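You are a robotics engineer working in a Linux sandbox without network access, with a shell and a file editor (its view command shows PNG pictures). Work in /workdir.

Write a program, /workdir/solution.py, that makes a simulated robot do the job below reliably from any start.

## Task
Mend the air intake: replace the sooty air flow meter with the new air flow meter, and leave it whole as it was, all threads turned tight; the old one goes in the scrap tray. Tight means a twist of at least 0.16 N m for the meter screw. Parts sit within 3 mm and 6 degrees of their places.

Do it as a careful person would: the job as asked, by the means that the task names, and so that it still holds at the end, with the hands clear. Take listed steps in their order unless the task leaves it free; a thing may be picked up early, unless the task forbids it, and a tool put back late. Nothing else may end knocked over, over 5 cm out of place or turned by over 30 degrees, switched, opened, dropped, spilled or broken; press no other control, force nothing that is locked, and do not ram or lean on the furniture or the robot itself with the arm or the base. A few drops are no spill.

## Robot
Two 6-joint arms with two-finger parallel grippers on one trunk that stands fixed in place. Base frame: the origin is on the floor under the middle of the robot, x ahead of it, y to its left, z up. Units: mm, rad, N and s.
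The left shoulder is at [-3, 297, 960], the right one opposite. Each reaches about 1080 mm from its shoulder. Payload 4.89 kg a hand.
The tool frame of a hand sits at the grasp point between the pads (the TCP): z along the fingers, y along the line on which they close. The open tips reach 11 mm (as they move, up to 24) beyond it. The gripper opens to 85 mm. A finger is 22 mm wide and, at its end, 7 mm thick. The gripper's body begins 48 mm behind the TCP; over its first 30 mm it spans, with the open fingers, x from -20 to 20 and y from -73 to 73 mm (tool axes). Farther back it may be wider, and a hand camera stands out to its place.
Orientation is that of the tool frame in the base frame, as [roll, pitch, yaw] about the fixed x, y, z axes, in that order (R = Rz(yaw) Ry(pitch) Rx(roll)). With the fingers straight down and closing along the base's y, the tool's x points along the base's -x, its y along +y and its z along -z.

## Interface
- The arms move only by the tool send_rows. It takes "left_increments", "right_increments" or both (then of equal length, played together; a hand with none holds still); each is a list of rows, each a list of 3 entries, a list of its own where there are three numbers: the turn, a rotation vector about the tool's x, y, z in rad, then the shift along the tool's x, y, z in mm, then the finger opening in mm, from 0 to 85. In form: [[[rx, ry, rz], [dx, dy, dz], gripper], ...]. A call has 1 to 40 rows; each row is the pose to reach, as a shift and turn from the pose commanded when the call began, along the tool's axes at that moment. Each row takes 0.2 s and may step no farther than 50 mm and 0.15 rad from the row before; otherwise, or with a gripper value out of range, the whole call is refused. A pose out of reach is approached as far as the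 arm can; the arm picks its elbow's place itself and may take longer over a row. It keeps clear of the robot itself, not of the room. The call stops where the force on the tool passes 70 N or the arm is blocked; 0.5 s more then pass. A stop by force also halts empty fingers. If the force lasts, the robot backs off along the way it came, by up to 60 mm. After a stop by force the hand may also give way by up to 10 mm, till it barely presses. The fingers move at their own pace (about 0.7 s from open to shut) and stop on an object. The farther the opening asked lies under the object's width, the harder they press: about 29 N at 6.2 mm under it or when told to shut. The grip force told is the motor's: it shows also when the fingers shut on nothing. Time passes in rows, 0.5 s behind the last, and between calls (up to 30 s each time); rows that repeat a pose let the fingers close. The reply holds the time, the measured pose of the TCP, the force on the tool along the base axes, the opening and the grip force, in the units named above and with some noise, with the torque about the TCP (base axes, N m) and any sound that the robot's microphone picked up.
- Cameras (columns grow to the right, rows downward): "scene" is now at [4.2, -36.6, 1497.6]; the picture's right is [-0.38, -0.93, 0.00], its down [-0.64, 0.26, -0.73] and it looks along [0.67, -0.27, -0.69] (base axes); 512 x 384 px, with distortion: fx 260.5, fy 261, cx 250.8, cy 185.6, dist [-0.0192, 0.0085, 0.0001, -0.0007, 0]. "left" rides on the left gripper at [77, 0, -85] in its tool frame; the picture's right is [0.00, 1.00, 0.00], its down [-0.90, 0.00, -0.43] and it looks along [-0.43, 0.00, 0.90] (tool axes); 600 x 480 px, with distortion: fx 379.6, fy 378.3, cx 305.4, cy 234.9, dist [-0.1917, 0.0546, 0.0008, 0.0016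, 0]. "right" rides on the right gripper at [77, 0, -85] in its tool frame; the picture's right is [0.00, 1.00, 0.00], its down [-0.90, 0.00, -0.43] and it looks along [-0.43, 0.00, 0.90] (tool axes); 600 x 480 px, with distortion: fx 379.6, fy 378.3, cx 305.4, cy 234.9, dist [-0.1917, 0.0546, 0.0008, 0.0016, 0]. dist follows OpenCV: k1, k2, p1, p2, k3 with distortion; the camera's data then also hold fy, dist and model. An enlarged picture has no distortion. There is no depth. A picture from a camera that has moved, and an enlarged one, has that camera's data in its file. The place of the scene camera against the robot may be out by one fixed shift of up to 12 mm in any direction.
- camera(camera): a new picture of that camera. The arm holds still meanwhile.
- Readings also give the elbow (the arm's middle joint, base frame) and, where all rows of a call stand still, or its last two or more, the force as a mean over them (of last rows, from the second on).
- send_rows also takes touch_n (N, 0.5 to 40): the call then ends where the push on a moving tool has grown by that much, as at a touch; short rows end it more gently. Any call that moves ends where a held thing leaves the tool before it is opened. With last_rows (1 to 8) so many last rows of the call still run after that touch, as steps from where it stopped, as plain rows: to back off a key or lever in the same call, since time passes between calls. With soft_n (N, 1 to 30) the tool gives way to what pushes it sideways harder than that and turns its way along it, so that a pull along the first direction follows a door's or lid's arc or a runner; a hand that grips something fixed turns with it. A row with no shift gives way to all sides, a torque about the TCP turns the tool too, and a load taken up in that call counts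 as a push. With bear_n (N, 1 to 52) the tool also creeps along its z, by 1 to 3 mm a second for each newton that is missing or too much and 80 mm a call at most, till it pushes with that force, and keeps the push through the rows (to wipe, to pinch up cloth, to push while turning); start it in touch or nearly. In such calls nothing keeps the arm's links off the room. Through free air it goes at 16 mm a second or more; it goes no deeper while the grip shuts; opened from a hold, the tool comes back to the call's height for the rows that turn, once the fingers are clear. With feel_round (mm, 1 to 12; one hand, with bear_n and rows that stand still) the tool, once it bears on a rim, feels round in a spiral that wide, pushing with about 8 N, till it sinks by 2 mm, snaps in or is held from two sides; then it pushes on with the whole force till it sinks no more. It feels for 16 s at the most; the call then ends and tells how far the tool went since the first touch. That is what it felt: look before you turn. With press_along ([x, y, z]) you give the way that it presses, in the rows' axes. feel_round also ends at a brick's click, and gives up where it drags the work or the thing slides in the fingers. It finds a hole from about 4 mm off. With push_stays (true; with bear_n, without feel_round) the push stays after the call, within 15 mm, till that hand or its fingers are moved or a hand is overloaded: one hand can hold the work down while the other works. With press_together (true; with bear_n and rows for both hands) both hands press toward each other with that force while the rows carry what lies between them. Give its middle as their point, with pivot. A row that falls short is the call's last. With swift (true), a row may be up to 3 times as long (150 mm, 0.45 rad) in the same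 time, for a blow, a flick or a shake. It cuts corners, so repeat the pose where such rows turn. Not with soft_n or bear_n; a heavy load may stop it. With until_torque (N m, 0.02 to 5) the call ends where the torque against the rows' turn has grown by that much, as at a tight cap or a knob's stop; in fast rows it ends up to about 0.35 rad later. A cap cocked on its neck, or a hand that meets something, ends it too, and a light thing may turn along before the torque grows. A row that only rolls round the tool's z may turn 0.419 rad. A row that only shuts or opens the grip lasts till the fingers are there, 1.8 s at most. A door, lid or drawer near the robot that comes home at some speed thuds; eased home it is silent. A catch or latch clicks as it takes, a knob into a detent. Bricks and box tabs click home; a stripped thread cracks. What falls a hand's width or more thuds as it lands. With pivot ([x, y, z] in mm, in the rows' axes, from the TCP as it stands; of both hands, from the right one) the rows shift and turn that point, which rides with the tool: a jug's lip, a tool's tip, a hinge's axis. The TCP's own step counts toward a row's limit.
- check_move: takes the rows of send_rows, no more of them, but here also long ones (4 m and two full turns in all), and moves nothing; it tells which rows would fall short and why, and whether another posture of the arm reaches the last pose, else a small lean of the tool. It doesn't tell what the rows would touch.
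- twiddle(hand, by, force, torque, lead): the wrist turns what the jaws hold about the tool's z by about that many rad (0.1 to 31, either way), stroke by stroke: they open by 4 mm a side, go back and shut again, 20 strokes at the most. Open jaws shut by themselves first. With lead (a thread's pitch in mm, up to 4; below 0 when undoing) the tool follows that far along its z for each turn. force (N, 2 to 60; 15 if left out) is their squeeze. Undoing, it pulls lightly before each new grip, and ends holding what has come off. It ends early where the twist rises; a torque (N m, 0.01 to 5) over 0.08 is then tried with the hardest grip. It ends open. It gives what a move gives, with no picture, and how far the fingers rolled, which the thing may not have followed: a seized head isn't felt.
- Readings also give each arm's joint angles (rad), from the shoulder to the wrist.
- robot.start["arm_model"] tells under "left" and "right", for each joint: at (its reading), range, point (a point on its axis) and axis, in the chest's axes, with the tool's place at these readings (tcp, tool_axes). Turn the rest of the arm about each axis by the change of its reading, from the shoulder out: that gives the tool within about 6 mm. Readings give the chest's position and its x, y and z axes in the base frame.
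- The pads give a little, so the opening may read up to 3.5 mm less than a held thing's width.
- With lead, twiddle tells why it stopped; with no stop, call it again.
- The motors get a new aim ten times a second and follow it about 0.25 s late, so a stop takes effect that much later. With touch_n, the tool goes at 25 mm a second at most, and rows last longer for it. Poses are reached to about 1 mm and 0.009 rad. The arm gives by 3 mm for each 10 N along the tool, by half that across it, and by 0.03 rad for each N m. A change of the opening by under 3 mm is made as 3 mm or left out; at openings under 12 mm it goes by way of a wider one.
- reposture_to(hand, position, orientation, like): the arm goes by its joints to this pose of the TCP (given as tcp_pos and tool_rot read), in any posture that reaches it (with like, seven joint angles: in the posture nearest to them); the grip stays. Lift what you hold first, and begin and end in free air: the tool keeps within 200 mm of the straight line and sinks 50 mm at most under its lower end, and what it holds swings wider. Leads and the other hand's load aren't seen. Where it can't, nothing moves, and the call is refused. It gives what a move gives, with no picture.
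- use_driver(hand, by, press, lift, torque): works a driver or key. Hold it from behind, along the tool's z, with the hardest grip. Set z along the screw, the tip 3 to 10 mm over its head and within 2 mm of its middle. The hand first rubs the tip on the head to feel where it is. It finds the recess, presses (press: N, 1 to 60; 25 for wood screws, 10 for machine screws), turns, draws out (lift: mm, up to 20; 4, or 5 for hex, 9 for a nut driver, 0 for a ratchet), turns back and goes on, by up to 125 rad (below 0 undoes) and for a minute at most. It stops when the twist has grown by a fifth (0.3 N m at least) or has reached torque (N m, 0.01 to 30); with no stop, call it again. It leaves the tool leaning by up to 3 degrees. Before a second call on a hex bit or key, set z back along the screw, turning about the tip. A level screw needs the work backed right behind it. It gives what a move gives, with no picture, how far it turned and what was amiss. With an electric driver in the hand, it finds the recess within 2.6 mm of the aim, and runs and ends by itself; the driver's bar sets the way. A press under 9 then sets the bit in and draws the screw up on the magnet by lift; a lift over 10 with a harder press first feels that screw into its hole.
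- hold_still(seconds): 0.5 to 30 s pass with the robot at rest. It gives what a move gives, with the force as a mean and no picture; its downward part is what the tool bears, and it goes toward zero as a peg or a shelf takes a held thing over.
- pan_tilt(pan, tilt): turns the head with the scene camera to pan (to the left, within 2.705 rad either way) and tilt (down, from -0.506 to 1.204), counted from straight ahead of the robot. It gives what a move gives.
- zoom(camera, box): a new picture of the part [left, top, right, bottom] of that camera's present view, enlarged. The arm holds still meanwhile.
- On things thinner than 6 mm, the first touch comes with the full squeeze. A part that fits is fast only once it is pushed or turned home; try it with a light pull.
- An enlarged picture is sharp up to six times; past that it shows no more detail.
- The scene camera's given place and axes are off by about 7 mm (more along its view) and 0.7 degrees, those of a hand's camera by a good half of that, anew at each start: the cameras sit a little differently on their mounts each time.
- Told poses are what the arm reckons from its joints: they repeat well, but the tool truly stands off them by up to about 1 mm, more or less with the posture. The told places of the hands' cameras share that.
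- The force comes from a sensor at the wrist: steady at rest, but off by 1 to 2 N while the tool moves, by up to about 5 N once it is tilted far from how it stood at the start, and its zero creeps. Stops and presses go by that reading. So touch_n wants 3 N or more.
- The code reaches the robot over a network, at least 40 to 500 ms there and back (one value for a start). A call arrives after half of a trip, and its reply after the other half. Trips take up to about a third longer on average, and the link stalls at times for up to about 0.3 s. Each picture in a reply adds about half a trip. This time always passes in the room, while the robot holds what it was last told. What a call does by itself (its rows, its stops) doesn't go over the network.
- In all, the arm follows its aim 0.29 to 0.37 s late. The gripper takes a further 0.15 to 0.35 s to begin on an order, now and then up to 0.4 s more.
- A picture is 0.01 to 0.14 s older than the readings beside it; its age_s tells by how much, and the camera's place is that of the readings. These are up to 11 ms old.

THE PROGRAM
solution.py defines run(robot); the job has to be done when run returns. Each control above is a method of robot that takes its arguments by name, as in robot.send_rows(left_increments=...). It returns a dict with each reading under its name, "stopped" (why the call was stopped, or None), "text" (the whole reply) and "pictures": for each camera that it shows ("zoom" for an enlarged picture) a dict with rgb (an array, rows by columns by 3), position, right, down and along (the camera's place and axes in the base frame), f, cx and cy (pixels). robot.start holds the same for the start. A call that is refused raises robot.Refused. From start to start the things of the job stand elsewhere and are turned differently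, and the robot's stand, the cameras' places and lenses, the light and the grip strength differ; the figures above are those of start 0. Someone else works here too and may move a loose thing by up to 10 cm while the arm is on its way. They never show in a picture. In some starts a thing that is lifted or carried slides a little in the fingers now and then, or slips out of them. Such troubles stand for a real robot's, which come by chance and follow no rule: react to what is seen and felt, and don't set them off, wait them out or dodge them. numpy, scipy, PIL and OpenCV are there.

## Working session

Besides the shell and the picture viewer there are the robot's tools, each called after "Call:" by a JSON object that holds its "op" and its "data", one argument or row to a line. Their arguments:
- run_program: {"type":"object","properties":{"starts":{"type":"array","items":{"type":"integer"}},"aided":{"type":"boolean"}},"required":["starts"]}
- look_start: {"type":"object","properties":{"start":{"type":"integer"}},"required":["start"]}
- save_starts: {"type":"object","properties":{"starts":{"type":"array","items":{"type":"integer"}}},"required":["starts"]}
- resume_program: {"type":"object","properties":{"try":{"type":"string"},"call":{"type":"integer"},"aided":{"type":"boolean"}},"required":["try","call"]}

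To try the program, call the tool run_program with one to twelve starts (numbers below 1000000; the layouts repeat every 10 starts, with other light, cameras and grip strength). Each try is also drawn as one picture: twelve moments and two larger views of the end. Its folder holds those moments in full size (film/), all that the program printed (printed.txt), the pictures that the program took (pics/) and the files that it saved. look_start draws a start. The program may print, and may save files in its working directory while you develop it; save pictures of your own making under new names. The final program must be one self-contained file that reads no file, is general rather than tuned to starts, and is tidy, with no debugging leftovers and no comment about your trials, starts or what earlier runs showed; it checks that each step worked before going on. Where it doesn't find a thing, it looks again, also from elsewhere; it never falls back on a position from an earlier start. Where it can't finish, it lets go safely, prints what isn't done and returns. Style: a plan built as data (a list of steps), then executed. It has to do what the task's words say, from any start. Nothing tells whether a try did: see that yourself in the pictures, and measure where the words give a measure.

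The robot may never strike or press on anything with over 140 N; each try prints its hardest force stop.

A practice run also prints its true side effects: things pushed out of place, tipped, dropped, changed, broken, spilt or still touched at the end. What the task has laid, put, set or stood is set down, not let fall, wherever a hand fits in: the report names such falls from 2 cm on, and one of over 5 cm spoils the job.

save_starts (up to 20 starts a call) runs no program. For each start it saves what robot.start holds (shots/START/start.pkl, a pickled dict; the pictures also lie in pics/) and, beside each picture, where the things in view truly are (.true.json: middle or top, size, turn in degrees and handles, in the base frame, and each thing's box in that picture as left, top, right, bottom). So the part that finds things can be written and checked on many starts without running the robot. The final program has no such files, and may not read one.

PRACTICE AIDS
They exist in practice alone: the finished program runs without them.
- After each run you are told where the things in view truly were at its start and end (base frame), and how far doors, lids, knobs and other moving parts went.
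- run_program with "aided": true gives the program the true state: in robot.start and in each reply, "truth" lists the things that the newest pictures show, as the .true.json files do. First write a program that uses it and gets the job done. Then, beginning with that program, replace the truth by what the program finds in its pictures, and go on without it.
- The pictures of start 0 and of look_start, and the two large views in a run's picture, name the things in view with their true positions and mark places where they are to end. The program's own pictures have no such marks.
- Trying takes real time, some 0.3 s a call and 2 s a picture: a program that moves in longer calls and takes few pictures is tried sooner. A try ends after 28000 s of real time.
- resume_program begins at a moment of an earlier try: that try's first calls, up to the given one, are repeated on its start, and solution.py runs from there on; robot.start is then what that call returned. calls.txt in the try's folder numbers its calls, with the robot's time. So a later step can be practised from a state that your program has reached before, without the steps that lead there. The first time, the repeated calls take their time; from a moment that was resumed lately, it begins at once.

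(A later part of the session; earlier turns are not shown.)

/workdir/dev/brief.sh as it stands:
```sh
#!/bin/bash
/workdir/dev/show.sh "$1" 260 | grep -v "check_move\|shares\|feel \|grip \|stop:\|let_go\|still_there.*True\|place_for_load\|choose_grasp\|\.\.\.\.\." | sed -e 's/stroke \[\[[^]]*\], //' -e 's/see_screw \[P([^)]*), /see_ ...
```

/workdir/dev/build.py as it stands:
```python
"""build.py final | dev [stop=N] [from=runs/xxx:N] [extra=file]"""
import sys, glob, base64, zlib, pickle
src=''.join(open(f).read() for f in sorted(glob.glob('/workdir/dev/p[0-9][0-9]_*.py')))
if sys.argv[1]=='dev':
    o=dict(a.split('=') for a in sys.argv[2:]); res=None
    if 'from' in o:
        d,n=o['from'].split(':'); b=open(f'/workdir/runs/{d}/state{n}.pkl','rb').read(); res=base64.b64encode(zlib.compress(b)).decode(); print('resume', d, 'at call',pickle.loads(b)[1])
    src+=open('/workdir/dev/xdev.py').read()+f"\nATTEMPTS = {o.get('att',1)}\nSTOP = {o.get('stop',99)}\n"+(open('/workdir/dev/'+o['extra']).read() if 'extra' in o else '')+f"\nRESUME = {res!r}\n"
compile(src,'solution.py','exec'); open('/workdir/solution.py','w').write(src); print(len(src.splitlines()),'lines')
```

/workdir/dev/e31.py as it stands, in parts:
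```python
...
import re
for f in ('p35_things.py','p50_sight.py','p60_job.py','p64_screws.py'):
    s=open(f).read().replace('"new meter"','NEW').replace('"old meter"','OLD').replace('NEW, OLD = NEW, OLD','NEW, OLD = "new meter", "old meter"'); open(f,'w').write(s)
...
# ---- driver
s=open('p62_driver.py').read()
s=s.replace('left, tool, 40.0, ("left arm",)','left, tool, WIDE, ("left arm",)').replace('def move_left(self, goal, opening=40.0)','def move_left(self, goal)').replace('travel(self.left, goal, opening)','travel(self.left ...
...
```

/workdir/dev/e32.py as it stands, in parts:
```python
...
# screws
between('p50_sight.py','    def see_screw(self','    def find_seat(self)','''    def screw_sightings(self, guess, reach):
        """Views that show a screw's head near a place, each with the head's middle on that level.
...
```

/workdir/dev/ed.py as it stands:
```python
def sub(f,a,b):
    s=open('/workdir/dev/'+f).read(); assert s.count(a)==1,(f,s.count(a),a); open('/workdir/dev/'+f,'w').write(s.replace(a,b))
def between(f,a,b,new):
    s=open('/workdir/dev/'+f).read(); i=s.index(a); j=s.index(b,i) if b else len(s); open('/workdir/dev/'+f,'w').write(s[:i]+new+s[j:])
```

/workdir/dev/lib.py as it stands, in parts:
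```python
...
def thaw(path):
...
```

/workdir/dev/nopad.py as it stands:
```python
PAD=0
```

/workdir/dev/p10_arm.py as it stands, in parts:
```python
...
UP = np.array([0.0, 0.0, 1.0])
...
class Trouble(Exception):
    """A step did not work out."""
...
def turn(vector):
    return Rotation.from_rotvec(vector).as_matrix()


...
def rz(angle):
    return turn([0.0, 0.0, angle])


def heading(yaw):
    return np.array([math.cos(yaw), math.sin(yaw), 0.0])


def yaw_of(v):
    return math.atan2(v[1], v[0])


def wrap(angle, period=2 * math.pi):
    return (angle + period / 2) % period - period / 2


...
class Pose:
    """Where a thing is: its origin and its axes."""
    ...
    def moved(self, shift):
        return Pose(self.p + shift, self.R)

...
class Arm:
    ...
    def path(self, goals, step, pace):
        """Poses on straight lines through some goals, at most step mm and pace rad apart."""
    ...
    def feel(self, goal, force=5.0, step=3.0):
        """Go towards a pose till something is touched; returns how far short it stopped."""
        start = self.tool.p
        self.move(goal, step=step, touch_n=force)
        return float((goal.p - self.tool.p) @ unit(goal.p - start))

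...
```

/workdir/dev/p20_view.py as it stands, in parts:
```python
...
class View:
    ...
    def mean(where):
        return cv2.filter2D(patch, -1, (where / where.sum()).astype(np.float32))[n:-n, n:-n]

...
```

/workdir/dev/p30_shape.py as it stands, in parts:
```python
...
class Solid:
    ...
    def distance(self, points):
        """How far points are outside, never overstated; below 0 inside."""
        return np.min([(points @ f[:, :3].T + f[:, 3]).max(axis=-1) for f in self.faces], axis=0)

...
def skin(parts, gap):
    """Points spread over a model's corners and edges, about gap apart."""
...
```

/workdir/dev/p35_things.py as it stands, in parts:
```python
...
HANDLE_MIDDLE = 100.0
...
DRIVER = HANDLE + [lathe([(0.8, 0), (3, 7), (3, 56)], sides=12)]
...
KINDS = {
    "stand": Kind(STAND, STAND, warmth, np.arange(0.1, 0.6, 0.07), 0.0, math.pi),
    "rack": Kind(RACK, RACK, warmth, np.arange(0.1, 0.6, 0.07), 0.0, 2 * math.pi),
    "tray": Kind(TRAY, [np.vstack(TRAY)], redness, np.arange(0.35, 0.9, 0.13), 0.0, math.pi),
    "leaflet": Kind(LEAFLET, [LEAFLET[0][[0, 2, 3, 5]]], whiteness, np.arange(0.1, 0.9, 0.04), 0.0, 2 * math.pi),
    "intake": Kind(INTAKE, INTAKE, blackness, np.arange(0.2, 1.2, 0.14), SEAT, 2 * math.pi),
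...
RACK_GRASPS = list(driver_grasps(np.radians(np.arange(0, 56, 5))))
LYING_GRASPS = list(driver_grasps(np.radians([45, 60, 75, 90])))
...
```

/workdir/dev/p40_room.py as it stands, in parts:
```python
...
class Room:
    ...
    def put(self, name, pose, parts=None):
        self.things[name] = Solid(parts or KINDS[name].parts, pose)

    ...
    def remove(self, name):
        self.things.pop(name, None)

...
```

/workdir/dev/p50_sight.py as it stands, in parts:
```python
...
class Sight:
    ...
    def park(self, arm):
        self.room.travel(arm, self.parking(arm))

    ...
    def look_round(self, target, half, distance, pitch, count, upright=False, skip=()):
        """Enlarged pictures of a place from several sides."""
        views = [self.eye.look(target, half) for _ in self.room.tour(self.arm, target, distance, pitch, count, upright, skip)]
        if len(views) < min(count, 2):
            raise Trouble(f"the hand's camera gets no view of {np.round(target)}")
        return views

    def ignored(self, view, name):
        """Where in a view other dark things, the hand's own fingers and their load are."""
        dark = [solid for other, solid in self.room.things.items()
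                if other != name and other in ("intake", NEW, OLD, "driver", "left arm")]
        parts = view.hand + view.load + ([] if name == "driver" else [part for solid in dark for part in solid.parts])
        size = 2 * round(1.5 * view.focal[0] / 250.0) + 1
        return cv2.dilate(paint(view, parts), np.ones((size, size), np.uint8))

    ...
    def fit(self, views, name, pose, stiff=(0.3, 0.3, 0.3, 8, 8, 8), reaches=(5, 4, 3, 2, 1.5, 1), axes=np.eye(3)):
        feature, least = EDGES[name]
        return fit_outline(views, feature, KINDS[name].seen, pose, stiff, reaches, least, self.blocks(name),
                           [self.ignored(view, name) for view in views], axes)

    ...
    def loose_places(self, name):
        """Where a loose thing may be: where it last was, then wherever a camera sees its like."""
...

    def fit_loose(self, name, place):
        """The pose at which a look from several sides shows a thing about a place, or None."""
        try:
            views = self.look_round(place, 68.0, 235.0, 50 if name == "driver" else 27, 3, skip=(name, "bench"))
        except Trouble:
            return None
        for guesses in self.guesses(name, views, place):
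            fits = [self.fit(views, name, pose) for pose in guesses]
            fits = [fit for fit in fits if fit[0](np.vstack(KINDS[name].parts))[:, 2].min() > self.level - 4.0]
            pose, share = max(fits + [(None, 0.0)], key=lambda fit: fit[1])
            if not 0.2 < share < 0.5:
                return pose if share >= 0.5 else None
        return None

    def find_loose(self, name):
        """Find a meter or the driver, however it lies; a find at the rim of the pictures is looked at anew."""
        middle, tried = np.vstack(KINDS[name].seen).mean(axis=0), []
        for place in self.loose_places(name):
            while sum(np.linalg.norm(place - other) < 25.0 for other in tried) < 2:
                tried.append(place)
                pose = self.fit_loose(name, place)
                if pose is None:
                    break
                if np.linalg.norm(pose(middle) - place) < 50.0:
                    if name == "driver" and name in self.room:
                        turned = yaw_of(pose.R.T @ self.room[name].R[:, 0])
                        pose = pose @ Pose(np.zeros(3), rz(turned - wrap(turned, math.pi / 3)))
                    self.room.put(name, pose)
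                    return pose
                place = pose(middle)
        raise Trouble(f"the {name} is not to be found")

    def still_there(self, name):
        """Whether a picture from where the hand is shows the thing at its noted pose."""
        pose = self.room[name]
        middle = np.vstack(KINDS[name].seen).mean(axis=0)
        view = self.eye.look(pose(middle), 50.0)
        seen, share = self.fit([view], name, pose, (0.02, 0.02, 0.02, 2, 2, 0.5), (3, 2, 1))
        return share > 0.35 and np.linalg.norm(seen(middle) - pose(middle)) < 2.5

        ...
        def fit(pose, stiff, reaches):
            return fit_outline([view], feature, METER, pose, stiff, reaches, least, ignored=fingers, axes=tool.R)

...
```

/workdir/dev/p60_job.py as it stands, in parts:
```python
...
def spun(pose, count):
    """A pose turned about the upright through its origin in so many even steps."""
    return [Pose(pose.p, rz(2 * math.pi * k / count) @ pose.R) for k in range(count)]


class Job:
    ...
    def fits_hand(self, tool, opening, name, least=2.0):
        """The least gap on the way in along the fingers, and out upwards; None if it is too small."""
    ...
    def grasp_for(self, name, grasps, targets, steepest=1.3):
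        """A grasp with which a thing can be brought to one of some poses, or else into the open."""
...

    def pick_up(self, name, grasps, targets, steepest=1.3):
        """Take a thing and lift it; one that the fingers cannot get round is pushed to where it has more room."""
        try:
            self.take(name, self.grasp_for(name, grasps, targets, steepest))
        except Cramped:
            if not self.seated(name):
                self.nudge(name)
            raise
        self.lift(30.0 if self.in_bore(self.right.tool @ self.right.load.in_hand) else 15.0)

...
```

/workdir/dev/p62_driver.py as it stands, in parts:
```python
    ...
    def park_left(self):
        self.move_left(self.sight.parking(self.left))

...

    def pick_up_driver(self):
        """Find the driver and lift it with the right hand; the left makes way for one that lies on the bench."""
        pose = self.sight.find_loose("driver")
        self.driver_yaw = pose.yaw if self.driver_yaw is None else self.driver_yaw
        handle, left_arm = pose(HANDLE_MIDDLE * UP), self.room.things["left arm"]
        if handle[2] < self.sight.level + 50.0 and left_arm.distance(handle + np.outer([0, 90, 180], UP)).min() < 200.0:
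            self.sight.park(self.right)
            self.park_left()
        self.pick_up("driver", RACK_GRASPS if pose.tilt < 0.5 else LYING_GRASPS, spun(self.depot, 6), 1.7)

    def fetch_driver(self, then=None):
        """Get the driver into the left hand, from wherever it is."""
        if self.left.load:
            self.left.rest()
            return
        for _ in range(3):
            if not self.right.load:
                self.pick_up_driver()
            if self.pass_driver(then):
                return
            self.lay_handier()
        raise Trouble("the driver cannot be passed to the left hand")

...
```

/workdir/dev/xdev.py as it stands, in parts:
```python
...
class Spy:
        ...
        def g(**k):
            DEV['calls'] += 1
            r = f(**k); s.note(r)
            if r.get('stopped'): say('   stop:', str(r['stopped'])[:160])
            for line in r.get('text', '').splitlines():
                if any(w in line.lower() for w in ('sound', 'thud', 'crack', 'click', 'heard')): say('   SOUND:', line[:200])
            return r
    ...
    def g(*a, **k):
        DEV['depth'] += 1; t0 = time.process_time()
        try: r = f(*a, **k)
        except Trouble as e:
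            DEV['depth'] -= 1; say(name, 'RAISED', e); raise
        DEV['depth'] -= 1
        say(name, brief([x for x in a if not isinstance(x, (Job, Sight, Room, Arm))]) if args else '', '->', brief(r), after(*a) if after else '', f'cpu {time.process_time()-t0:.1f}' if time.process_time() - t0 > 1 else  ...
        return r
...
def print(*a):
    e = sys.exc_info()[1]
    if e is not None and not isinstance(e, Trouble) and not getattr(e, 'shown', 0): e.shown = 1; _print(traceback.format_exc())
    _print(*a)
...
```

View /workdir/pics/m.png

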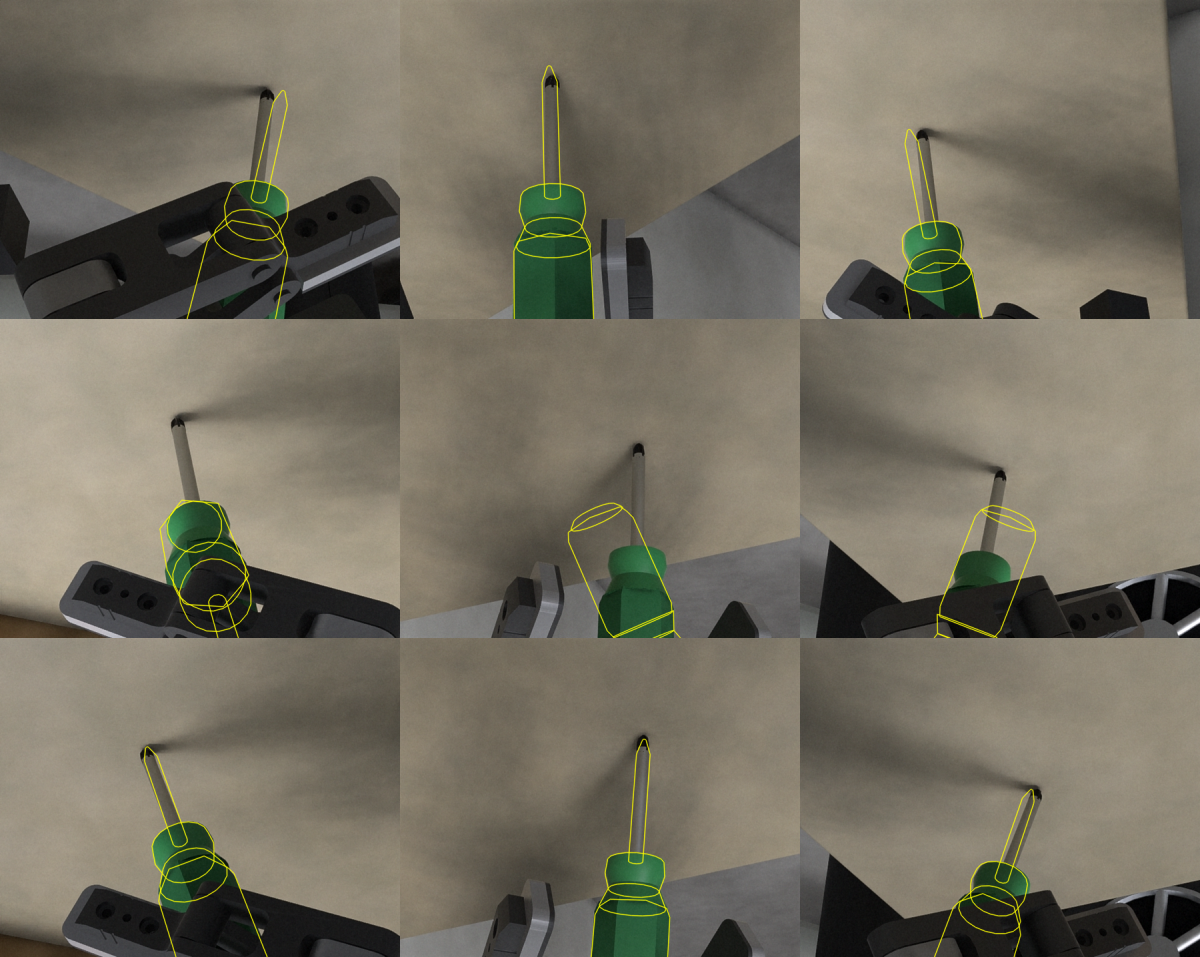

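```bash
cd /workdir/dev; cat > e33.py <<'EOF'
from ed import *
between('p50_sight.py','    def fit_loose(self','    def still_there(self','''    def fit_loose(self, name, place):
        """The pose at which a look from several sides best shows a thing about a place, and how well."""
        best = (Pose(place), 0.0)
        try:
            views = self.look_round(place, 68.0, 235.0, 50 if name == "driver" else 27, 3, skip=(name, "bench"))
        except Trouble:
            return best
        for guesses in self.guesses(name, views, place):
            fits = [self.fit(views, name, pose) for pose in guesses]
            fits = [fit for fit in fits if fit[0](np.vstack(KINDS[name].parts))[:, 2].min() > self.level - 4.0]
            best = max(fits + [best], key=lambda fit: fit[1])
            if not 0.2 < best[1] < 0.5:
                break
        return best

    def find_loose(self, name):
        """Find a meter or the driver, however it lies; a find at the rim of the pictures is looked at anew."""
        middle, tried = np.vstack(KINDS[name].seen).mean(axis=0), []
        for place in self.loose_places(name):
            while sum(np.linalg.norm(place - other) < 25.0 for other in tried) < 2:
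                tried.append(place)
                pose, share = self.fit_loose(name, place)
                off = np.linalg.norm(pose(middle) - place)
                if share > 0.5 and off < 50.0:
                    if name == "driver" and name in self.room:
                        turned = yaw_of(pose.R.T @ self.room[name].R[:, 0])
                        pose = pose @ Pose(np.zeros(3), rz(turned - wrap(turned, math.pi / 3)))
                    self.room.put(name, pose)
                    return pose
                if share < 0.2 or off < 40.0:
                    break
                place = pose(middle)
        raise Trouble(f"the {name} is not to be found")

''')
EOF
python3 e33.py; cat > t56.py <<'EOF'
from lib import *
job=thaw('047_start200/state6.pkl'); s=job.sight
job.room.remove('driver'); job.right.load=None
print(job.left.tool, job.depot)
rng=np.random.default_rng(0)
tips=[(414,36.5),(416.6,26.2)]+[tuple(job.depot.p[:2]+rng.normal(size=2)*12) for _ in range(10)]
left=job.room.things['left arm']
for k,tip in enumerate(tips):
    tip=np.r_[tip,740.5]; yaw=rng.uniform(0,6.28) if k>1 else math.radians(95)
    for t in np.radians(np.arange(0,90,1)):
        pose=Pose(tip,turn(t*np.cross(UP,heading(yaw)))@rz(rng.uniform(0,1)))
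        if left.distance(pose(skin(DRIVER,5.0))).min()<-2.0: break
    job.room.put('driver',pose); t0=time.time()
    try: g=job.grasp_for('driver',RACK_GRASPS if pose.tilt<0.5 else LYING_GRASPS,spun(job.depot,6),1.7); r=f"w{g.width} c{g.cost:.1f} {pose@g.tool} gap {job.fits_hand(pose@g.tool,g.width+14,'driver'):.1f}"
    except Trouble as e: r=str(e)
    print(round(math.degrees(yaw)),round(math.degrees(t)),r,round(time.time()-t0,1))
EOF
python3 t56.py
```

```text
P([425.3  28.2 845. ] y89.9 t115.3) P([425.075  20.873 805.137] y-180.0 t0.0)
95 17 the hand cannot get at the driver 0.4
95 56 the hand cannot get at the driver 0.2
344 12 w27.0 c0.0 P([444.253  13.489 840.421] y-178.3 t174.9) gap 2.1 0.1
263 89 the hand cannot get at the driver 0.2
115 17 the hand cannot get at the driver 0.4
276 89 the hand cannot get at the driver 0.2
62 89 the hand cannot get at the driver 0.2
337 17 w27.0 c0.0 P([442.942   9.503 836.545] y-160.3 t168.2) gap 9.2 0.2
190 0 w27.0 c0.5 P([397.174  18.248 844.07 ] y-47.0 t180.0) gap 2.0 0.2
280 89 the hand cannot get at the driver 0.2
235 89 the hand cannot get at the driver 0.2
247 89 the hand cannot get at the driver 0.2
```

```bash
cd /workdir/dev; cat > e34.py <<'EOF'
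from ed import *
between('p62_driver.py','    def pick_up_driver(self)','    def fetch_driver(self','''    def pick_up_driver(self):
        """Find the driver and lift it with the right hand. The left makes way for one that lies
        on the bench close by, or leans on it where it cannot be taken."""
        pose = self.sight.find_loose("driver")
        self.driver_yaw = pose.yaw if self.driver_yaw is None else self.driver_yaw
        handle, left_arm = pose(HANDLE_MIDDLE * UP), self.room.things["left arm"]
        wish = ("driver", RACK_GRASPS if pose.tilt < 0.5 else LYING_GRASPS, spun(self.depot, 6), 1.7)
        if left_arm.distance(handle + np.outer([0, 90, 180], UP)).min() < 200.0 \\
                and (handle[2] < self.sight.level + 50.0 or not self.can_take(*wish)):
            self.sight.park(self.right)
            self.left.feel(self.left.aim.moved(60.0 * UP), 15.0, 5.0)
            self.park_left()
        self.pick_up(*wish)

''')
sub('p60_job.py','''    def pick_up(self, name''','''    def can_take(self, name, grasps, targets, steepest):
        try:
            return self.grasp_for(name, grasps, targets, steepest) is not None
        except Cramped:
            return False

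    def pick_up(self, name''')
EOF
python3 e34.py; echo "PAD = 0" > nopad.py; python3 build.py dev att=30 extra=nopad.py
```

```text
2640 lines
```

Call:
{"op": "run_program", "data": {
  "starts": [107,102]
}}

```text
start 107: the program ran to its end; ended at 1200 s after 642 calls; force stops 0; side effects: none; picture: runs/050_start107/film.png
truly, at the start (base frame, mm): new air flow meter middle [667.0, -105.0, 757.0], turned -103.0 degrees; meter screw middle [870.0, -177.0, 837.0], turned -45.0 degrees; meter screw middle [893.0, -223.0, 837.0], turned -45.0 degrees; sooty air flow meter middle [887.0, -195.0, 822.0], turned -45.0 degrees; scrap tray top [973.0, -417.0, 744.0], turned -37.0 degrees; meter stand middle [726.0, -33.0, 765.0], turned -72.0 degrees
truly, at the end (base frame, mm): new air flow meter middle [887.0, -194.0, 822.0], turned -45.0 degrees; meter screw middle [893.0, -223.0, 838.0], turned -125.0 degrees; sooty air flow meter middle [971.0, -417.0, 758.0], turned 60.0 degrees; scrap tray top [973.0, -417.0, 744.0], turned -37.0 degrees
3.6] f=[-0.1  0.3  1.2] m=[-0.03  0.26 -0.08] w=26.9 q5=0.24 
[ 604 1143.8]      stop: stopped in row 18 (right hand): the force on the tool changed by as much as was asked; the commanded pose now lies on the row's line, as far along as the tool g
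[ 604 1143.8] feel [P([1095.99 -204.41  850.8 ] y165.5 t125.0), 5.00, 2.50] -> 8.50 r p=[1096.2 -204.6  859.3] f=[0.3 0.2 2.5] m=[-0.04  0.21 -0.05] w=26.9 q5=0.24 
[ 605 1145.4]   grip [40.90] -> 40.70 r p=[1096.2 -204.7  859.1] f=[-0.1  0.3  1.8] m=[-0.05  0.22 -0.06] w=40.7 q5=0.24 
[ 606 1147.1] let_go [] -> None  
[ 612 1150.3] find_near [driver] -> P([1109.58 -207.3   745.09] y-15.2 t0.6)  
[ 612 1150.3]      shares [0.94]
[ 612 1150.3] ==== 20 lay the old meter in the scrap tray
[ 615 1152.7]   find_standing [tray] -> P([ 970.64 -417.15  739.68] y142.4 t0.0)  
[ 616 1152.7] tray_holds_meter [] -> False  
[ 622 1162.1] find_near [old meter] -> P([760.8  -22.49 789.68] y-59.8 t0.0)  
[ 622 1162.1]      shares [0.64, 0.61]
[ 622 1162.1] choose_grasp  -> G(w28.0 z[ 0.    0.5  -0.87] y[-1.  0.  0.])  
[ 625 1167.0]   still_there [old meter] -> True  
[ 625 1167.0]        shares [0.96]
[ 626 1170.1]   feel [P([753.24 -26.9  823.54] y-149.8 t150.0), 6.00, 5.00] -> -0.31 r p=[753.2 -26.4 823.3] f=[ 0.4 -0.9  0.5] m=[0.05 0.1  0.07] w=40.7 q5=-0.18 
[ 627 1171.6]   grip [0.00] -> 28.10 r p=[753.2 -26.3 823.6] f=[ 0.8 -0.5  1.2] m=[0.01 0.07 0.08] w=28.1 q5=-0.18 
[ 627 1171.6] take [old meter, G(w28.0 z[ 0.    0.5  -0.87] y[-1.  0.  0.])] -> None  
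[ 628 1175.8] feel [P([753.22 -26.66 908.51] y-149.8 t150.1), 15.00, 5.00] -> -0.29 r p=[753.2 -26.5 908.8] f=[ 0.8 -0.7 -0.4] m=[0.05 0.1  0.04] w=28.1 q5=-0.18 
[ 628 1175.8] place_for_load  -> P([ 961.78 -411.45  766.61] y60.0 t68.3)  
[ 631 1181.1] still_stands [tray] -> True  
[ 632 1186.3]      stop: stopped in row 23 (right hand): the force on the tool changed by as much as was asked; the commanded pose now lies on the row's line, as far along as the tool g
[ 632 1186.3] feel [P([ 937.46 -397.41  778.96] y-30.0 t141.7), 5.00, 2.50] -> 10.64 r p=[ 938.  -397.3  789.6] f=[-0.6  0.2  2.4] m=[-0.09 -0.08  0.  ] w=28.1 q5=-2.76 
[ 633 1187.6]   grip [42.10] -> 42.10 r p=[ 937.9 -397.3  789.1] f=[-0.9  0.2  1.4] m=[-0.02  0.05  0.  ] w=42.1 q5=-2.76 
[ 634 1189.4] let_go [] -> None  
[ 637 1193.0]   find_standing [tray] -> P([ 973.37 -417.4   739.68] y142.7 t0.0)  
[ 638 1193.0] tray_holds_meter [] -> True  
[ 638 1193.0] ==== 21 take the hands clear
[ 642 1199.6] end

start 102: the program ran to its end; ended at 1094 s after 558 calls; force stops 0; side effects: none; picture: runs/050_start102/film.png
truly, at the start (base frame, mm): new air flow meter middle [893.0, 50.0, 755.0], turned -134.0 degrees; meter screw middle [893.0, -223.0, 837.0], turned -45.0 degrees; sooty air flow meter middle [887.0, -195.0, 822.0], turned -45.0 degrees; scrap tray top [966.0, -405.0, 744.0], turned -33.0 degrees; meter stand middle [772.0, 24.0, 765.0], turned -38.0 degrees
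truly, at the end (base frame, mm): new air flow meter middle [887.0, -194.0, 822.0], turned -45.0 degrees; meter screw middle [893.0, -223.0, 838.0], turned 173.0 degrees; sooty air flow meter middle [966.0, -404.0, 758.0], turned 60.0 degrees; scrap tray top [966.0, -405.0, 744.0], turned -33.0 degrees
 887.7] f=[-0.6 -0.1 -0.5] m=[ 0.04 -0.01  0.04] w=26.9 q5=-0.25 
[ 520 1034.2]      stop: stopped in row 18 (right hand): the force on the tool changed by as much as was asked; the commanded pose now lies on the row's line, as far along as the tool g
[ 520 1034.2] feel [P([1064.29 -262.54  845.25] y-164.1 t150.0), 5.00, 2.50] -> 7.15 r p=[1064.3 -262.7  852.4] f=[0.4 0.  0.7] m=[0.02 0.05 0.06] w=26.9 q5=-0.25 
[ 521 1035.6]   grip [40.90] -> 40.80 r p=[1064.3 -262.7  852.4] f=[ 0.2  0.2 -0.2] m=[0.01 0.05 0.03] w=40.8 q5=-0.25 
[ 522 1037.3] let_go [] -> None  
[ 528 1043.2] find_near [driver] -> P([1070.21 -260.87  745.98] y16.5 t0.1)  
[ 528 1043.2]      shares [0.82]
[ 528 1043.2] ==== 20 lay the old meter in the scrap tray
[ 531 1045.8]   find_standing [tray] -> P([ 966.62 -404.95  740.77] y147.1 t0.0)  
[ 532 1045.8] tray_holds_meter [] -> False  
[ 538 1055.7] find_near [old meter] -> P([794.62  51.53 790.77] y-44.8 t0.0)  
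[ 538 1055.7]      shares [0.7, 0.59]
[ 538 1055.7] choose_grasp  -> G(w28.0 z[ 0.    0.5  -0.87] y[-1.  0.  0.])  
[ 541 1060.4]   still_there [old meter] -> True  
[ 541 1060.4]        shares [0.98]
[ 542 1063.8]   feel [P([788.46  45.31 824.62] y-134.8 t150.0), 6.00, 5.00] -> -0.43 r p=[788.4  45.3 824.1] f=[-0.3  0.1  0.5] m=[-0.01  0.01  0.01] w=40.8 q5=-0.39 
[ 543 1065.2]   grip [0.00] -> 28.10 r p=[788.2  45.3 824.2] f=[-0.3  0.4  1.1] m=[0.01 0.05 0.02] w=28.1 q5=-0.39 
[ 543 1065.2] take [old meter, G(w28.0 z[ 0.    0.5  -0.87] y[-1.  0.  0.])] -> None  
[ 544 1069.4] feel [P([788.38  45.31 909.42] y-134.7 t150.0), 15.00, 5.00] -> 0.52 r p=[788.1  45.1 908.9] f=[ 0.2  0.2 -0.4] m=[0.01 0.05 0.02] w=28.1 q5=-0.39 
[ 544 1069.4] place_for_load  -> P([ 957.76 -399.26  767.69] y60.0 t68.3)  
[ 547 1074.7] still_stands [tray] -> True  
[ 548 1080.2]      stop: stopped in row 23 (right hand): the force on the tool changed by as much as was asked; the commanded pose now lies on the row's line, as far along as the tool g
[ 548 1080.2] feel [P([ 933.76 -385.4   780.19] y-30.0 t141.7), 5.00, 2.50] -> 9.31 r p=[ 933.7 -385.5  789.5] f=[ 0.1 -0.4  0.8] m=[ 0.09 -0.03  0.09] w=28.1 q5=-2.75 
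[ 549 1081.5]   grip [42.10] -> 41.50 r p=[ 933.6 -385.5  789.5] f=[-0.3  0.   0.1] m=[ 0.04 -0.01  0.06] w=41.5 q5=-2.75 
[ 550 1083.3] let_go [] -> None  
[ 553 1086.9]   find_standing [tray] -> P([ 966.19 -405.24  740.77] y147.0 t0.0)  
[ 554 1086.9] tray_holds_meter [] -> True  
[ 554 1086.9] ==== 21 take the hands clear
[ 558 1093.8] end
```

```bash
cd /workdir; cat > dev/verdict.sh <<'EOF'
#!/bin/bash
for d in /workdir/runs/$1*; do echo "== $(basename $d) calls=$(wc -l < $d/calls.txt) pics=$(grep -c 'zoom\|camera' $d/calls.txt) rej=$(grep -c check_move $d/printed.txt) last: $(grep '====\|FAILED' $d/printed.txt | tail -1 | cut -c15-60)"; grep -v '^\[\|^\.\.\.' $d/printed.txt | uniq -c | cut -c1-170 | head -${2:-14}; grep 'tighten' $d/printed.txt | sed -e 's/.*-> \([A-Za-z]*\) .*m=\[\([^]]*\)\].*/   tighten \1 m=\2/' | tr '\n' ';'; grep -B1 tighten $d/printed.txt | grep stroke | sed -e 's/.*-> \([0-9.]*\) .*/ h=\1/' | tr '\n' ' '; echo; done
EOF
chmod +x dev/verdict.sh; dev/verdict.sh 050; grep -h "see_loose_screw\|insert_screw\|take_screw\|grip \[0.00\] -> [89]" runs/050*/printed.txt | sed -e 's/\[P([^)]*)//' | cut -c1-110
```

```text
== 050_start102 calls=558 pics=129 rej=3 last: ==== 21 take the hands clear
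      1 
   tighten True m=0.05 0.08 0.5 ;   tighten True m=0.05 0.21 0.29; h=10.08  h=9.36 
== 050_start107 calls=642 pics=148 rej=5 last: ==== 21 take the hands clear
      1 drive the second screw tight: the driver slipped out of the fingers
      1 
   tighten True m=0.01 0.07 0.68;   tighten True m=0.01 0.15 0.28; h=9.38  h=8.60 
[ 221  428.1] see_loose_screw , 0] -> [ 870.1  -177.4   850.77]  
[ 225  437.8]   grip [0.00] -> 9.10 r p=[ 867.3 -174.8  867.2] f=[-0.1  0.3 -0.5] m=[ 0.11 -0.04  0.01] w=9.1 
[ 226  440.6] take_screw , 0] -> True  
[ 232  451.0] insert_screw , 0] -> None  
[ 235  456.6] see_loose_screw , 0] -> [743.26  19.56 805.77]  
[ 245  471.1] see_loose_screw , 1] -> [ 892.92 -223.5   850.77]  
[ 249  477.7]   grip [0.00] -> 8.90 r p=[ 895.4 -225.9  867. ] f=[ 0.1 -0.4  0.5] m=[0.06 0.01 0.01] w=8.9 q5=
[ 250  480.5] take_screw , 1] -> True  
[ 256  491.0] insert_screw , 1] -> None  
[ 259  492.9] see_loose_screw , 1] -> [753.76 -30.92 805.77]  
[ 286  540.7] see_loose_screw , 0] -> [743.59  19.23 805.77]  
[ 290  552.1]   grip [0.00] -> 8.90 r p=[741.8  22.3 822. ] f=[ 0.5 -0.6 -0.2] m=[0.1  0.07 0.01] w=8.9 q5=1.4
[ 291  554.9] take_screw , 0] -> True  
[ 297  564.0] insert_screw , 0] -> None  
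[ 300  570.0] see_loose_screw , 0] -> [780.26  72.29 805.77]  
[ 310  585.9] see_loose_screw , 1] -> [753.41 -31.04 805.77]  
[ 314  592.8]   grip [0.00] -> 8.90 r p=[755.6 -34.1 822.2] f=[ 0.6 -0.6  0. ] m=[0.09 0.08 0.02] w=8.9 q5=-1.
[ 315  595.6] take_screw , 1] -> True  
[ 321  605.1] insert_screw , 1] -> None  
[ 324  606.5] see_loose_screw , 1] -> [803.26  27.32 805.77]  
[ 353  663.2] see_loose_screw , 0] -> [780.15  72.38 805.77]  
[ 357  674.2]   grip [0.00] -> 8.90 r p=[777.2  74.8 822.2] f=[ 0.  -0.4  0.5] m=[0.07 0.   0.01] w=8.9 q5=1.2
[ 358  677.0] take_screw , 0] -> True  
[ 364  687.4] insert_screw , 0] -> None  
[ 367  693.8] see_loose_screw , 0] -> [ 870.18 -177.66  850.77]  
[ 371  697.4] see_loose_screw , 1] -> [803.24  27.11 805.77]  
[ 375  704.5]   grip [0.00] -> 9.10 r p=[805.6  24.4 821.9] f=[ 0.1 -0.3  0.8] m=[0.05 0.03 0.01] w=9.1 q5=-1.
[ 376  707.3] take_screw , 1] -> True  
[ 382  718.5] insert_screw , 1] -> None  
[ 385  720.3] see_loose_screw , 1] -> [ 893.34 -223.85  850.77]  
[ 204  385.7] see_loose_screw , 0] -> [ 870.29 -177.09  849.68]  
[ 208  392.1]   grip [0.00] -> 8.70 r p=[ 867.8 -174.8  866.5] f=[ 0.4 -0.6  0.6] m=[0.07 0.06 0.02] w=8.7 q5=
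[ 209  394.9] take_screw , 0] -> True  
[ 215  407.3] insert_screw , 0] -> None  
[ 221  418.3] see_loose_screw , 0] -> [699.83 -69.89 804.68]  
[ 231  432.0] see_loose_screw , 1] -> [ 892.97 -223.24  849.68]  
[ 235  437.9]   grip [0.00] -> 8.70 r p=[ 895.5 -225.3  865.2] f=[ 0.  -0.5 -0.2] m=[ 0.06 -0.01  0.02] w=8.7 
[ 236  440.6] take_screw , 1] -> True  
[ 242  454.7] insert_screw , 1] -> None  
[ 245  460.1] see_loose_screw , 1] -> [688.85 -19.17 804.68]  
[ 272  505.6] see_loose_screw , 0] -> [699.94 -69.9  804.68]  
[ 276  512.4]   grip [0.00] -> 8.70 r p=[701.7 -72.9 820.7] f=[-0.2 -0.2  0. ] m=[ 0.02 -0.02  0.02] w=8.7 q5=
[ 277  515.1] take_screw , 0] -> True  
[ 283  528.2] insert_screw , 0] -> None  
[ 286  533.7] see_loose_screw , 0] -> [752.68   1.54 804.68]  
[ 296  547.1] see_loose_screw , 1] -> [688.89 -19.41 804.68]  
[ 300  557.3]   grip [0.00] -> 8.70 r p=[687.6 -16.6 820.9] f=[ 0.4 -0.4  0.3] m=[0.05 0.05 0.03] w=8.7 q5=1.4
[ 301  560.0] take_screw , 1] -> True  
[ 307  573.3] insert_screw , 1] -> None  
[ 310  574.5] see_loose_screw , 1] -> [762.88 -48.4  804.68]  
[ 339  633.4] see_loose_screw , 0] -> [752.73   1.53 804.68]  
[ 343  643.5]   grip [0.00] -> 8.70 r p=[751.2   4.6 821.4] f=[ 0.   0.1 -0.2] m=[-0.02  0.01  0.02] w=8.7 q5=
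[ 344  646.2] take_screw , 0] -> True  
[ 350  655.1] insert_screw , 0] -> None  
[ 353  660.5] see_loose_screw , 0] -> [ 869.65 -177.27  849.68]  
[ 357  663.3] see_loose_screw , 1] -> [762.92 -48.26 804.68]  
[ 361  669.6]   grip [0.00] -> 8.70 r p=[764.4 -51.6 821.5] f=[-0.3 -0.1 -0.1] m=[ 0.01 -0.04  0.01] w=8.7 q5=
[ 362  672.3] take_screw , 1] -> True  
[ 368  682.4] insert_screw , 1] -> None  
[ 371  683.6] see_loose_screw , 1] -> [ 893.02 -223.19  849.68]  
```

View /workdir/runs/050_start107/film.png

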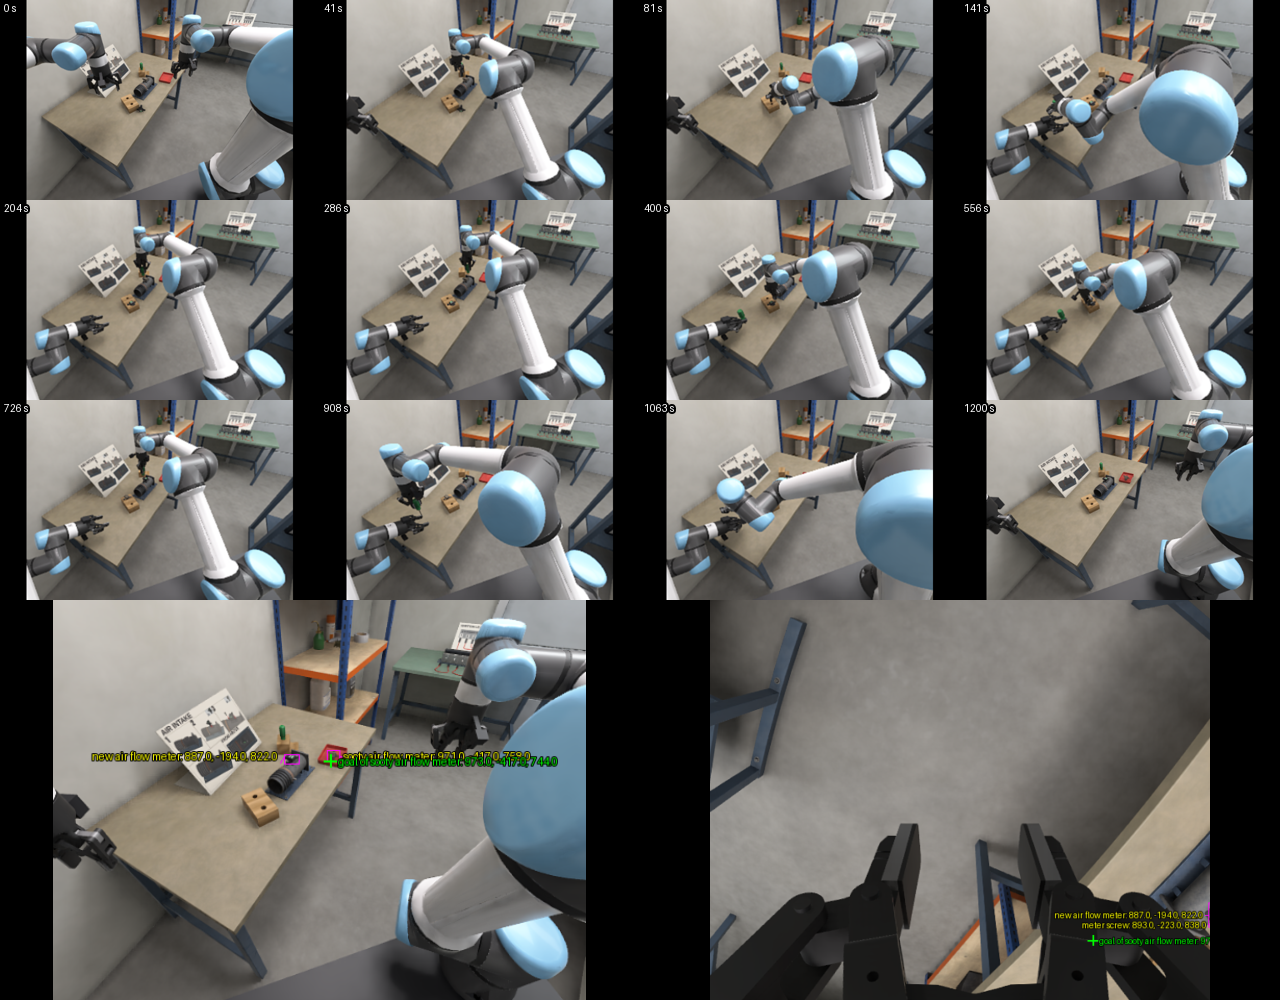

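```bash
cd /workdir; for d in runs/046* runs/047* runs/048* runs/049* runs/050*; do echo "$(basename $d) sol=$(stat -c %y $d/solution.py | cut -c12-19) film=$(stat -c %y $d/film.png | cut -c12-19) firstpic=$(stat -c %y $(ls -tr $d/pics/* | head -1) | cut -c12-19) lastpic=$(stat -c %y $(ls -t $d/pics/* | head -1) | cut -c12-19) $(tail -1 $d/calls.txt) pics=$(grep -c 'zoom\|camera' $d/calls.txt)"; done; uptime; ps aux --sort=-%cpu | head -5 | cut -c1-150; grep "====" runs/050_start102/printed.txt | cut -c1-70; for k in 0 1 2 3 4 7 8 9 10 11 15 17 18 19 20 21 22; do stat -c "%n %y" runs/050_start102/state$k.pkl | cut -c1-60; done
```

```text
046_start90 sol=00:13:55 film=00:00:00 firstpic=00:00:00 lastpic=00:00:00 239 397.6 s send_rows pics=56
046_start91 sol=00:14:16 film=00:00:00 firstpic=00:00:00 lastpic=00:00:00 712 1245.0 s send_rows pics=133
046_start92 sol=00:14:14 film=00:00:00 firstpic=00:00:00 lastpic=00:00:00 735 394.1 s zoom pics=51
046_start93 sol=00:14:15 film=00:00:00 firstpic=00:00:00 lastpic=00:00:00 497 973.8 s send_rows pics=128
046_start94 sol=00:13:54 film=00:00:00 firstpic=00:00:00 lastpic=00:00:00 748 998.5 s send_rows pics=139
046_start95 sol=00:13:53 film=00:00:00 firstpic=00:00:00 lastpic=00:00:00 1054 1571.8 s send_rows pics=204
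046_start96 sol=00:14:50 film=00:00:00 firstpic=00:00:00 lastpic=00:00:00 780 1156.4 s send_rows pics=146
046_start97 sol=00:14:18 film=00:00:00 firstpic=00:00:00 lastpic=00:00:00 191 361.8 s hold_still pics=54
046_start98 sol=00:14:49 film=00:00:00 firstpic=00:00:00 lastpic=00:00:00 72 114.1 s hold_still pics=20
046_start99 sol=00:13:55 film=00:00:00 firstpic=00:00:00 lastpic=00:00:00 1164 2174.1 s send_rows pics=340
047_start200 sol=01:29:55 film=00:00:00 firstpic=00:00:00 lastpic=00:00:00 929 1647.9 s send_rows pics=245
047_start202 sol=01:29:54 film=00:00:00 firstpic=00:00:00 lastpic=00:00:00 946 1293.6 s zoom pics=243
047_start207 sol=01:29:56 film=00:00:00 firstpic=00:00:00 lastpic=00:00:00 738 343.4 s check_move pics=49
048_start202 sol=02:11:40 film=00:00:00 firstpic=00:00:00 lastpic=00:00:00 527 764.3 s zoom pics=108
049_start202 sol=02:31:39 film=00:00:00 firstpic=00:00:00 lastpic=00:00:00 529 764.7 s zoom pics=109
050_start102 sol=02:41:38 film=00:00:00 firstpic=00:00:00 lastpic=00:00:00 558 1093.8 s send_rows pics=129
050_start107 sol=02:41:38 film=00:00:00 firstpic=00:00:00 lastpic=00:00:00 642 1199.6 s send_rows pics=148
 03:14:22 up 15:26,  0 users,  load average: 0.20, 0.11, 0.09
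USER       PID %CPU %MEM    VSZ   RSS TTY      STAT START   TIME COMMAND
agent    12278  2.2  0.0   5820  3060 ?        S    03:14   0:00 bash /dev/fd/3
root         1  0.3  0.3  67184 14748 ?        S<Ll Dec27   3:10 /process_api --firecracker-init --addr 0.0.0.0:2024 --max-ws-buffer-size 32768 --bloc
root     11665  0.2  0.0      0     0 ?        I    02:26   0:06 [kdamond.0]
[   0    0.0] ==== 0 look over the bench
[   6    4.1] ==== 1 calibrate the hand's camera
[  27   32.4] ==== 2 find the old meter in the intake
[  40   50.2] ==== 3 stand the new meter in the meter stand
[  87  139.0] ==== 4 choose where to pass the driver
[  87  139.0] ==== 5 bring the left hand there
[  91  147.2] ==== 6 fetch the driver
[ 116  190.6] ==== 7 undo the first screw
[ 166  301.8] ==== 8 undo the second screw
[ 200  395.5] ==== 9 park the first screw in the new meter
[ 235  456.6] ==== 10 park the second screw in the new meter
[ 259  492.9] ==== 11 stand the old meter in the meter stand
[ 276  530.1] ==== 12 park the first screw in the old meter
[ 300  570.0] ==== 13 park the second screw in the old meter
[ 324  606.5] ==== 14 push the new meter home
[ 349  657.3] ==== 15 set the first screw in the new meter
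[ 367  693.8] ==== 16 set the second screw in the new meter
[ 385  720.3] ==== 17 drive the first screw tight
[ 444  864.1] ==== 18 drive the second screw tight
[ 482  971.2] ==== 19 stand the driver in its rack
[ 528 1043.2] ==== 20 lay the old meter in the scrap tray
[ 554 1086.9] ==== 21 take the hands clear
runs/050_start102/state0.pkl 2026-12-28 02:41:39.882876375 +
runs/050_start102/state1.pkl 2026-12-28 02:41:48.812401322 +
runs/050_start102/state2.pkl 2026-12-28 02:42:30.121763608 +
runs/050_start102/state3.pkl 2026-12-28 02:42:56.142799480 +
runs/050_start102/state4.pkl 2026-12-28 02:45:08.096640531 +
runs/050_start102/state7.pkl 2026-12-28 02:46:18.214852017 +
runs/050_start102/state8.pkl 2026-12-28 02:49:57.062870005 +
runs/050_start102/state9.pkl 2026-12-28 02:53:12.143522788 +
runs/050_start102/state10.pkl 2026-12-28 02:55:04.278040413 
runs/050_start102/state11.pkl 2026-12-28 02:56:07.200176928 
runs/050_start102/state15.pkl 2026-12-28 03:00:12.613998102 
runs/050_start102/state17.pkl 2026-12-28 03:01:35.964195418 
runs/050_start102/state18.pkl 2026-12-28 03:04:50.698898940 
runs/050_start102/state19.pkl 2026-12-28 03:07:08.867559339 
runs/050_start102/state20.pkl 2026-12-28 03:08:34.427450436 
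runs/050_start102/state21.pkl 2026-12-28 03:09:20.993929933 
runs/050_start102/state22.pkl 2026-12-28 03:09:25.927887002 
```

```bash
cd /workdir; for d in runs/043* runs/046* runs/047* runs/050*; do l=$(ls -t $d/state*.pkl | head -1); n=$(basename $l .pkl | tr -d 'state'); t=$(python3 - <<EOF
import os,re
d="$d"; n=$n
L=[l for l in open(d+'/printed.txt') if '====' in l or ' end' in l]
rt=[float(re.match(r'\[\s*\d+\s+([\d.]+)',l).group(1)) for l in L]
print('real %.0f s'%(os.path.getmtime("$l")-os.path.getmtime(d+'/state0.pkl')),'robot',rt[min(n,len(rt)-1)])
EOF
); echo "$(basename $d) start=$(stat -c %y $d/state0.pkl | cut -c12-19) last=$n $t"; done
```

```text
043_start80 start=22:26:59 last=6 real 171 s robot 107.4
043_start81 start=22:26:26 last=17 real 1896 s robot 963.0
043_start82 start=22:27:27 last=17 real 2191 s robot 1058.8
043_start83 start=22:27:00 last=17 real 2177 s robot 1149.3
043_start84 start=22:26:57 last=15 real 1977 s robot 1036.2
043_start85 start=22:26:25 last=17 real 2660 s robot 1441.5
043_start86 start=22:27:24 last=17 real 2033 s robot 1041.9
043_start87 start=22:26:57 last=17 real 1892 s robot 979.2
043_start88 start=22:26:25 last=7 real 250 s robot 159.7
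043_start89 start=22:26:26 last=17 real 1860 s robot 927.5
046_start90 start=00:13:56 last=6 real 162 s robot 117.5
046_start91 start=00:14:17 last=17 real 2038 s robot 1245.0
046_start92 start=00:14:15 last=7 real 257 s robot 190.2
046_start93 start=00:14:16 last=17 real 1733 s robot 973.8
046_start94 start=00:13:55 last=17 real 1838 s robot 998.5
046_start95 start=00:13:54 last=15 real 1795 s robot 994.7
046_start96 start=00:14:52 last=17 real 2042 s robot 1156.4
046_start97 start=00:14:19 last=9 real 567 s robot 342.1
046_start98 start=00:14:50 last=3 real 78 s robot 48.1
046_start99 start=00:13:56 last=11 real 1534 s robot 967.4
047_start200 start=01:29:56 last=22 real 2277 s robot 1647.9
047_start202 start=01:29:55 last=10 real 911 s robot 700.1
047_start207 start=01:29:57 last=7 real 315 s robot 252.0
050_start102 start=02:41:39 last=22 real 1666 s robot 1093.8
050_start107 start=02:41:39 last=22 real 1828 s robot 1199.6
```

```bash
cd /workdir/dev; printf "PAD = 0\nALIKE = 4\n" > quick.py; python3 build.py dev att=30 extra=quick.py
```

```text
2641 lines
```

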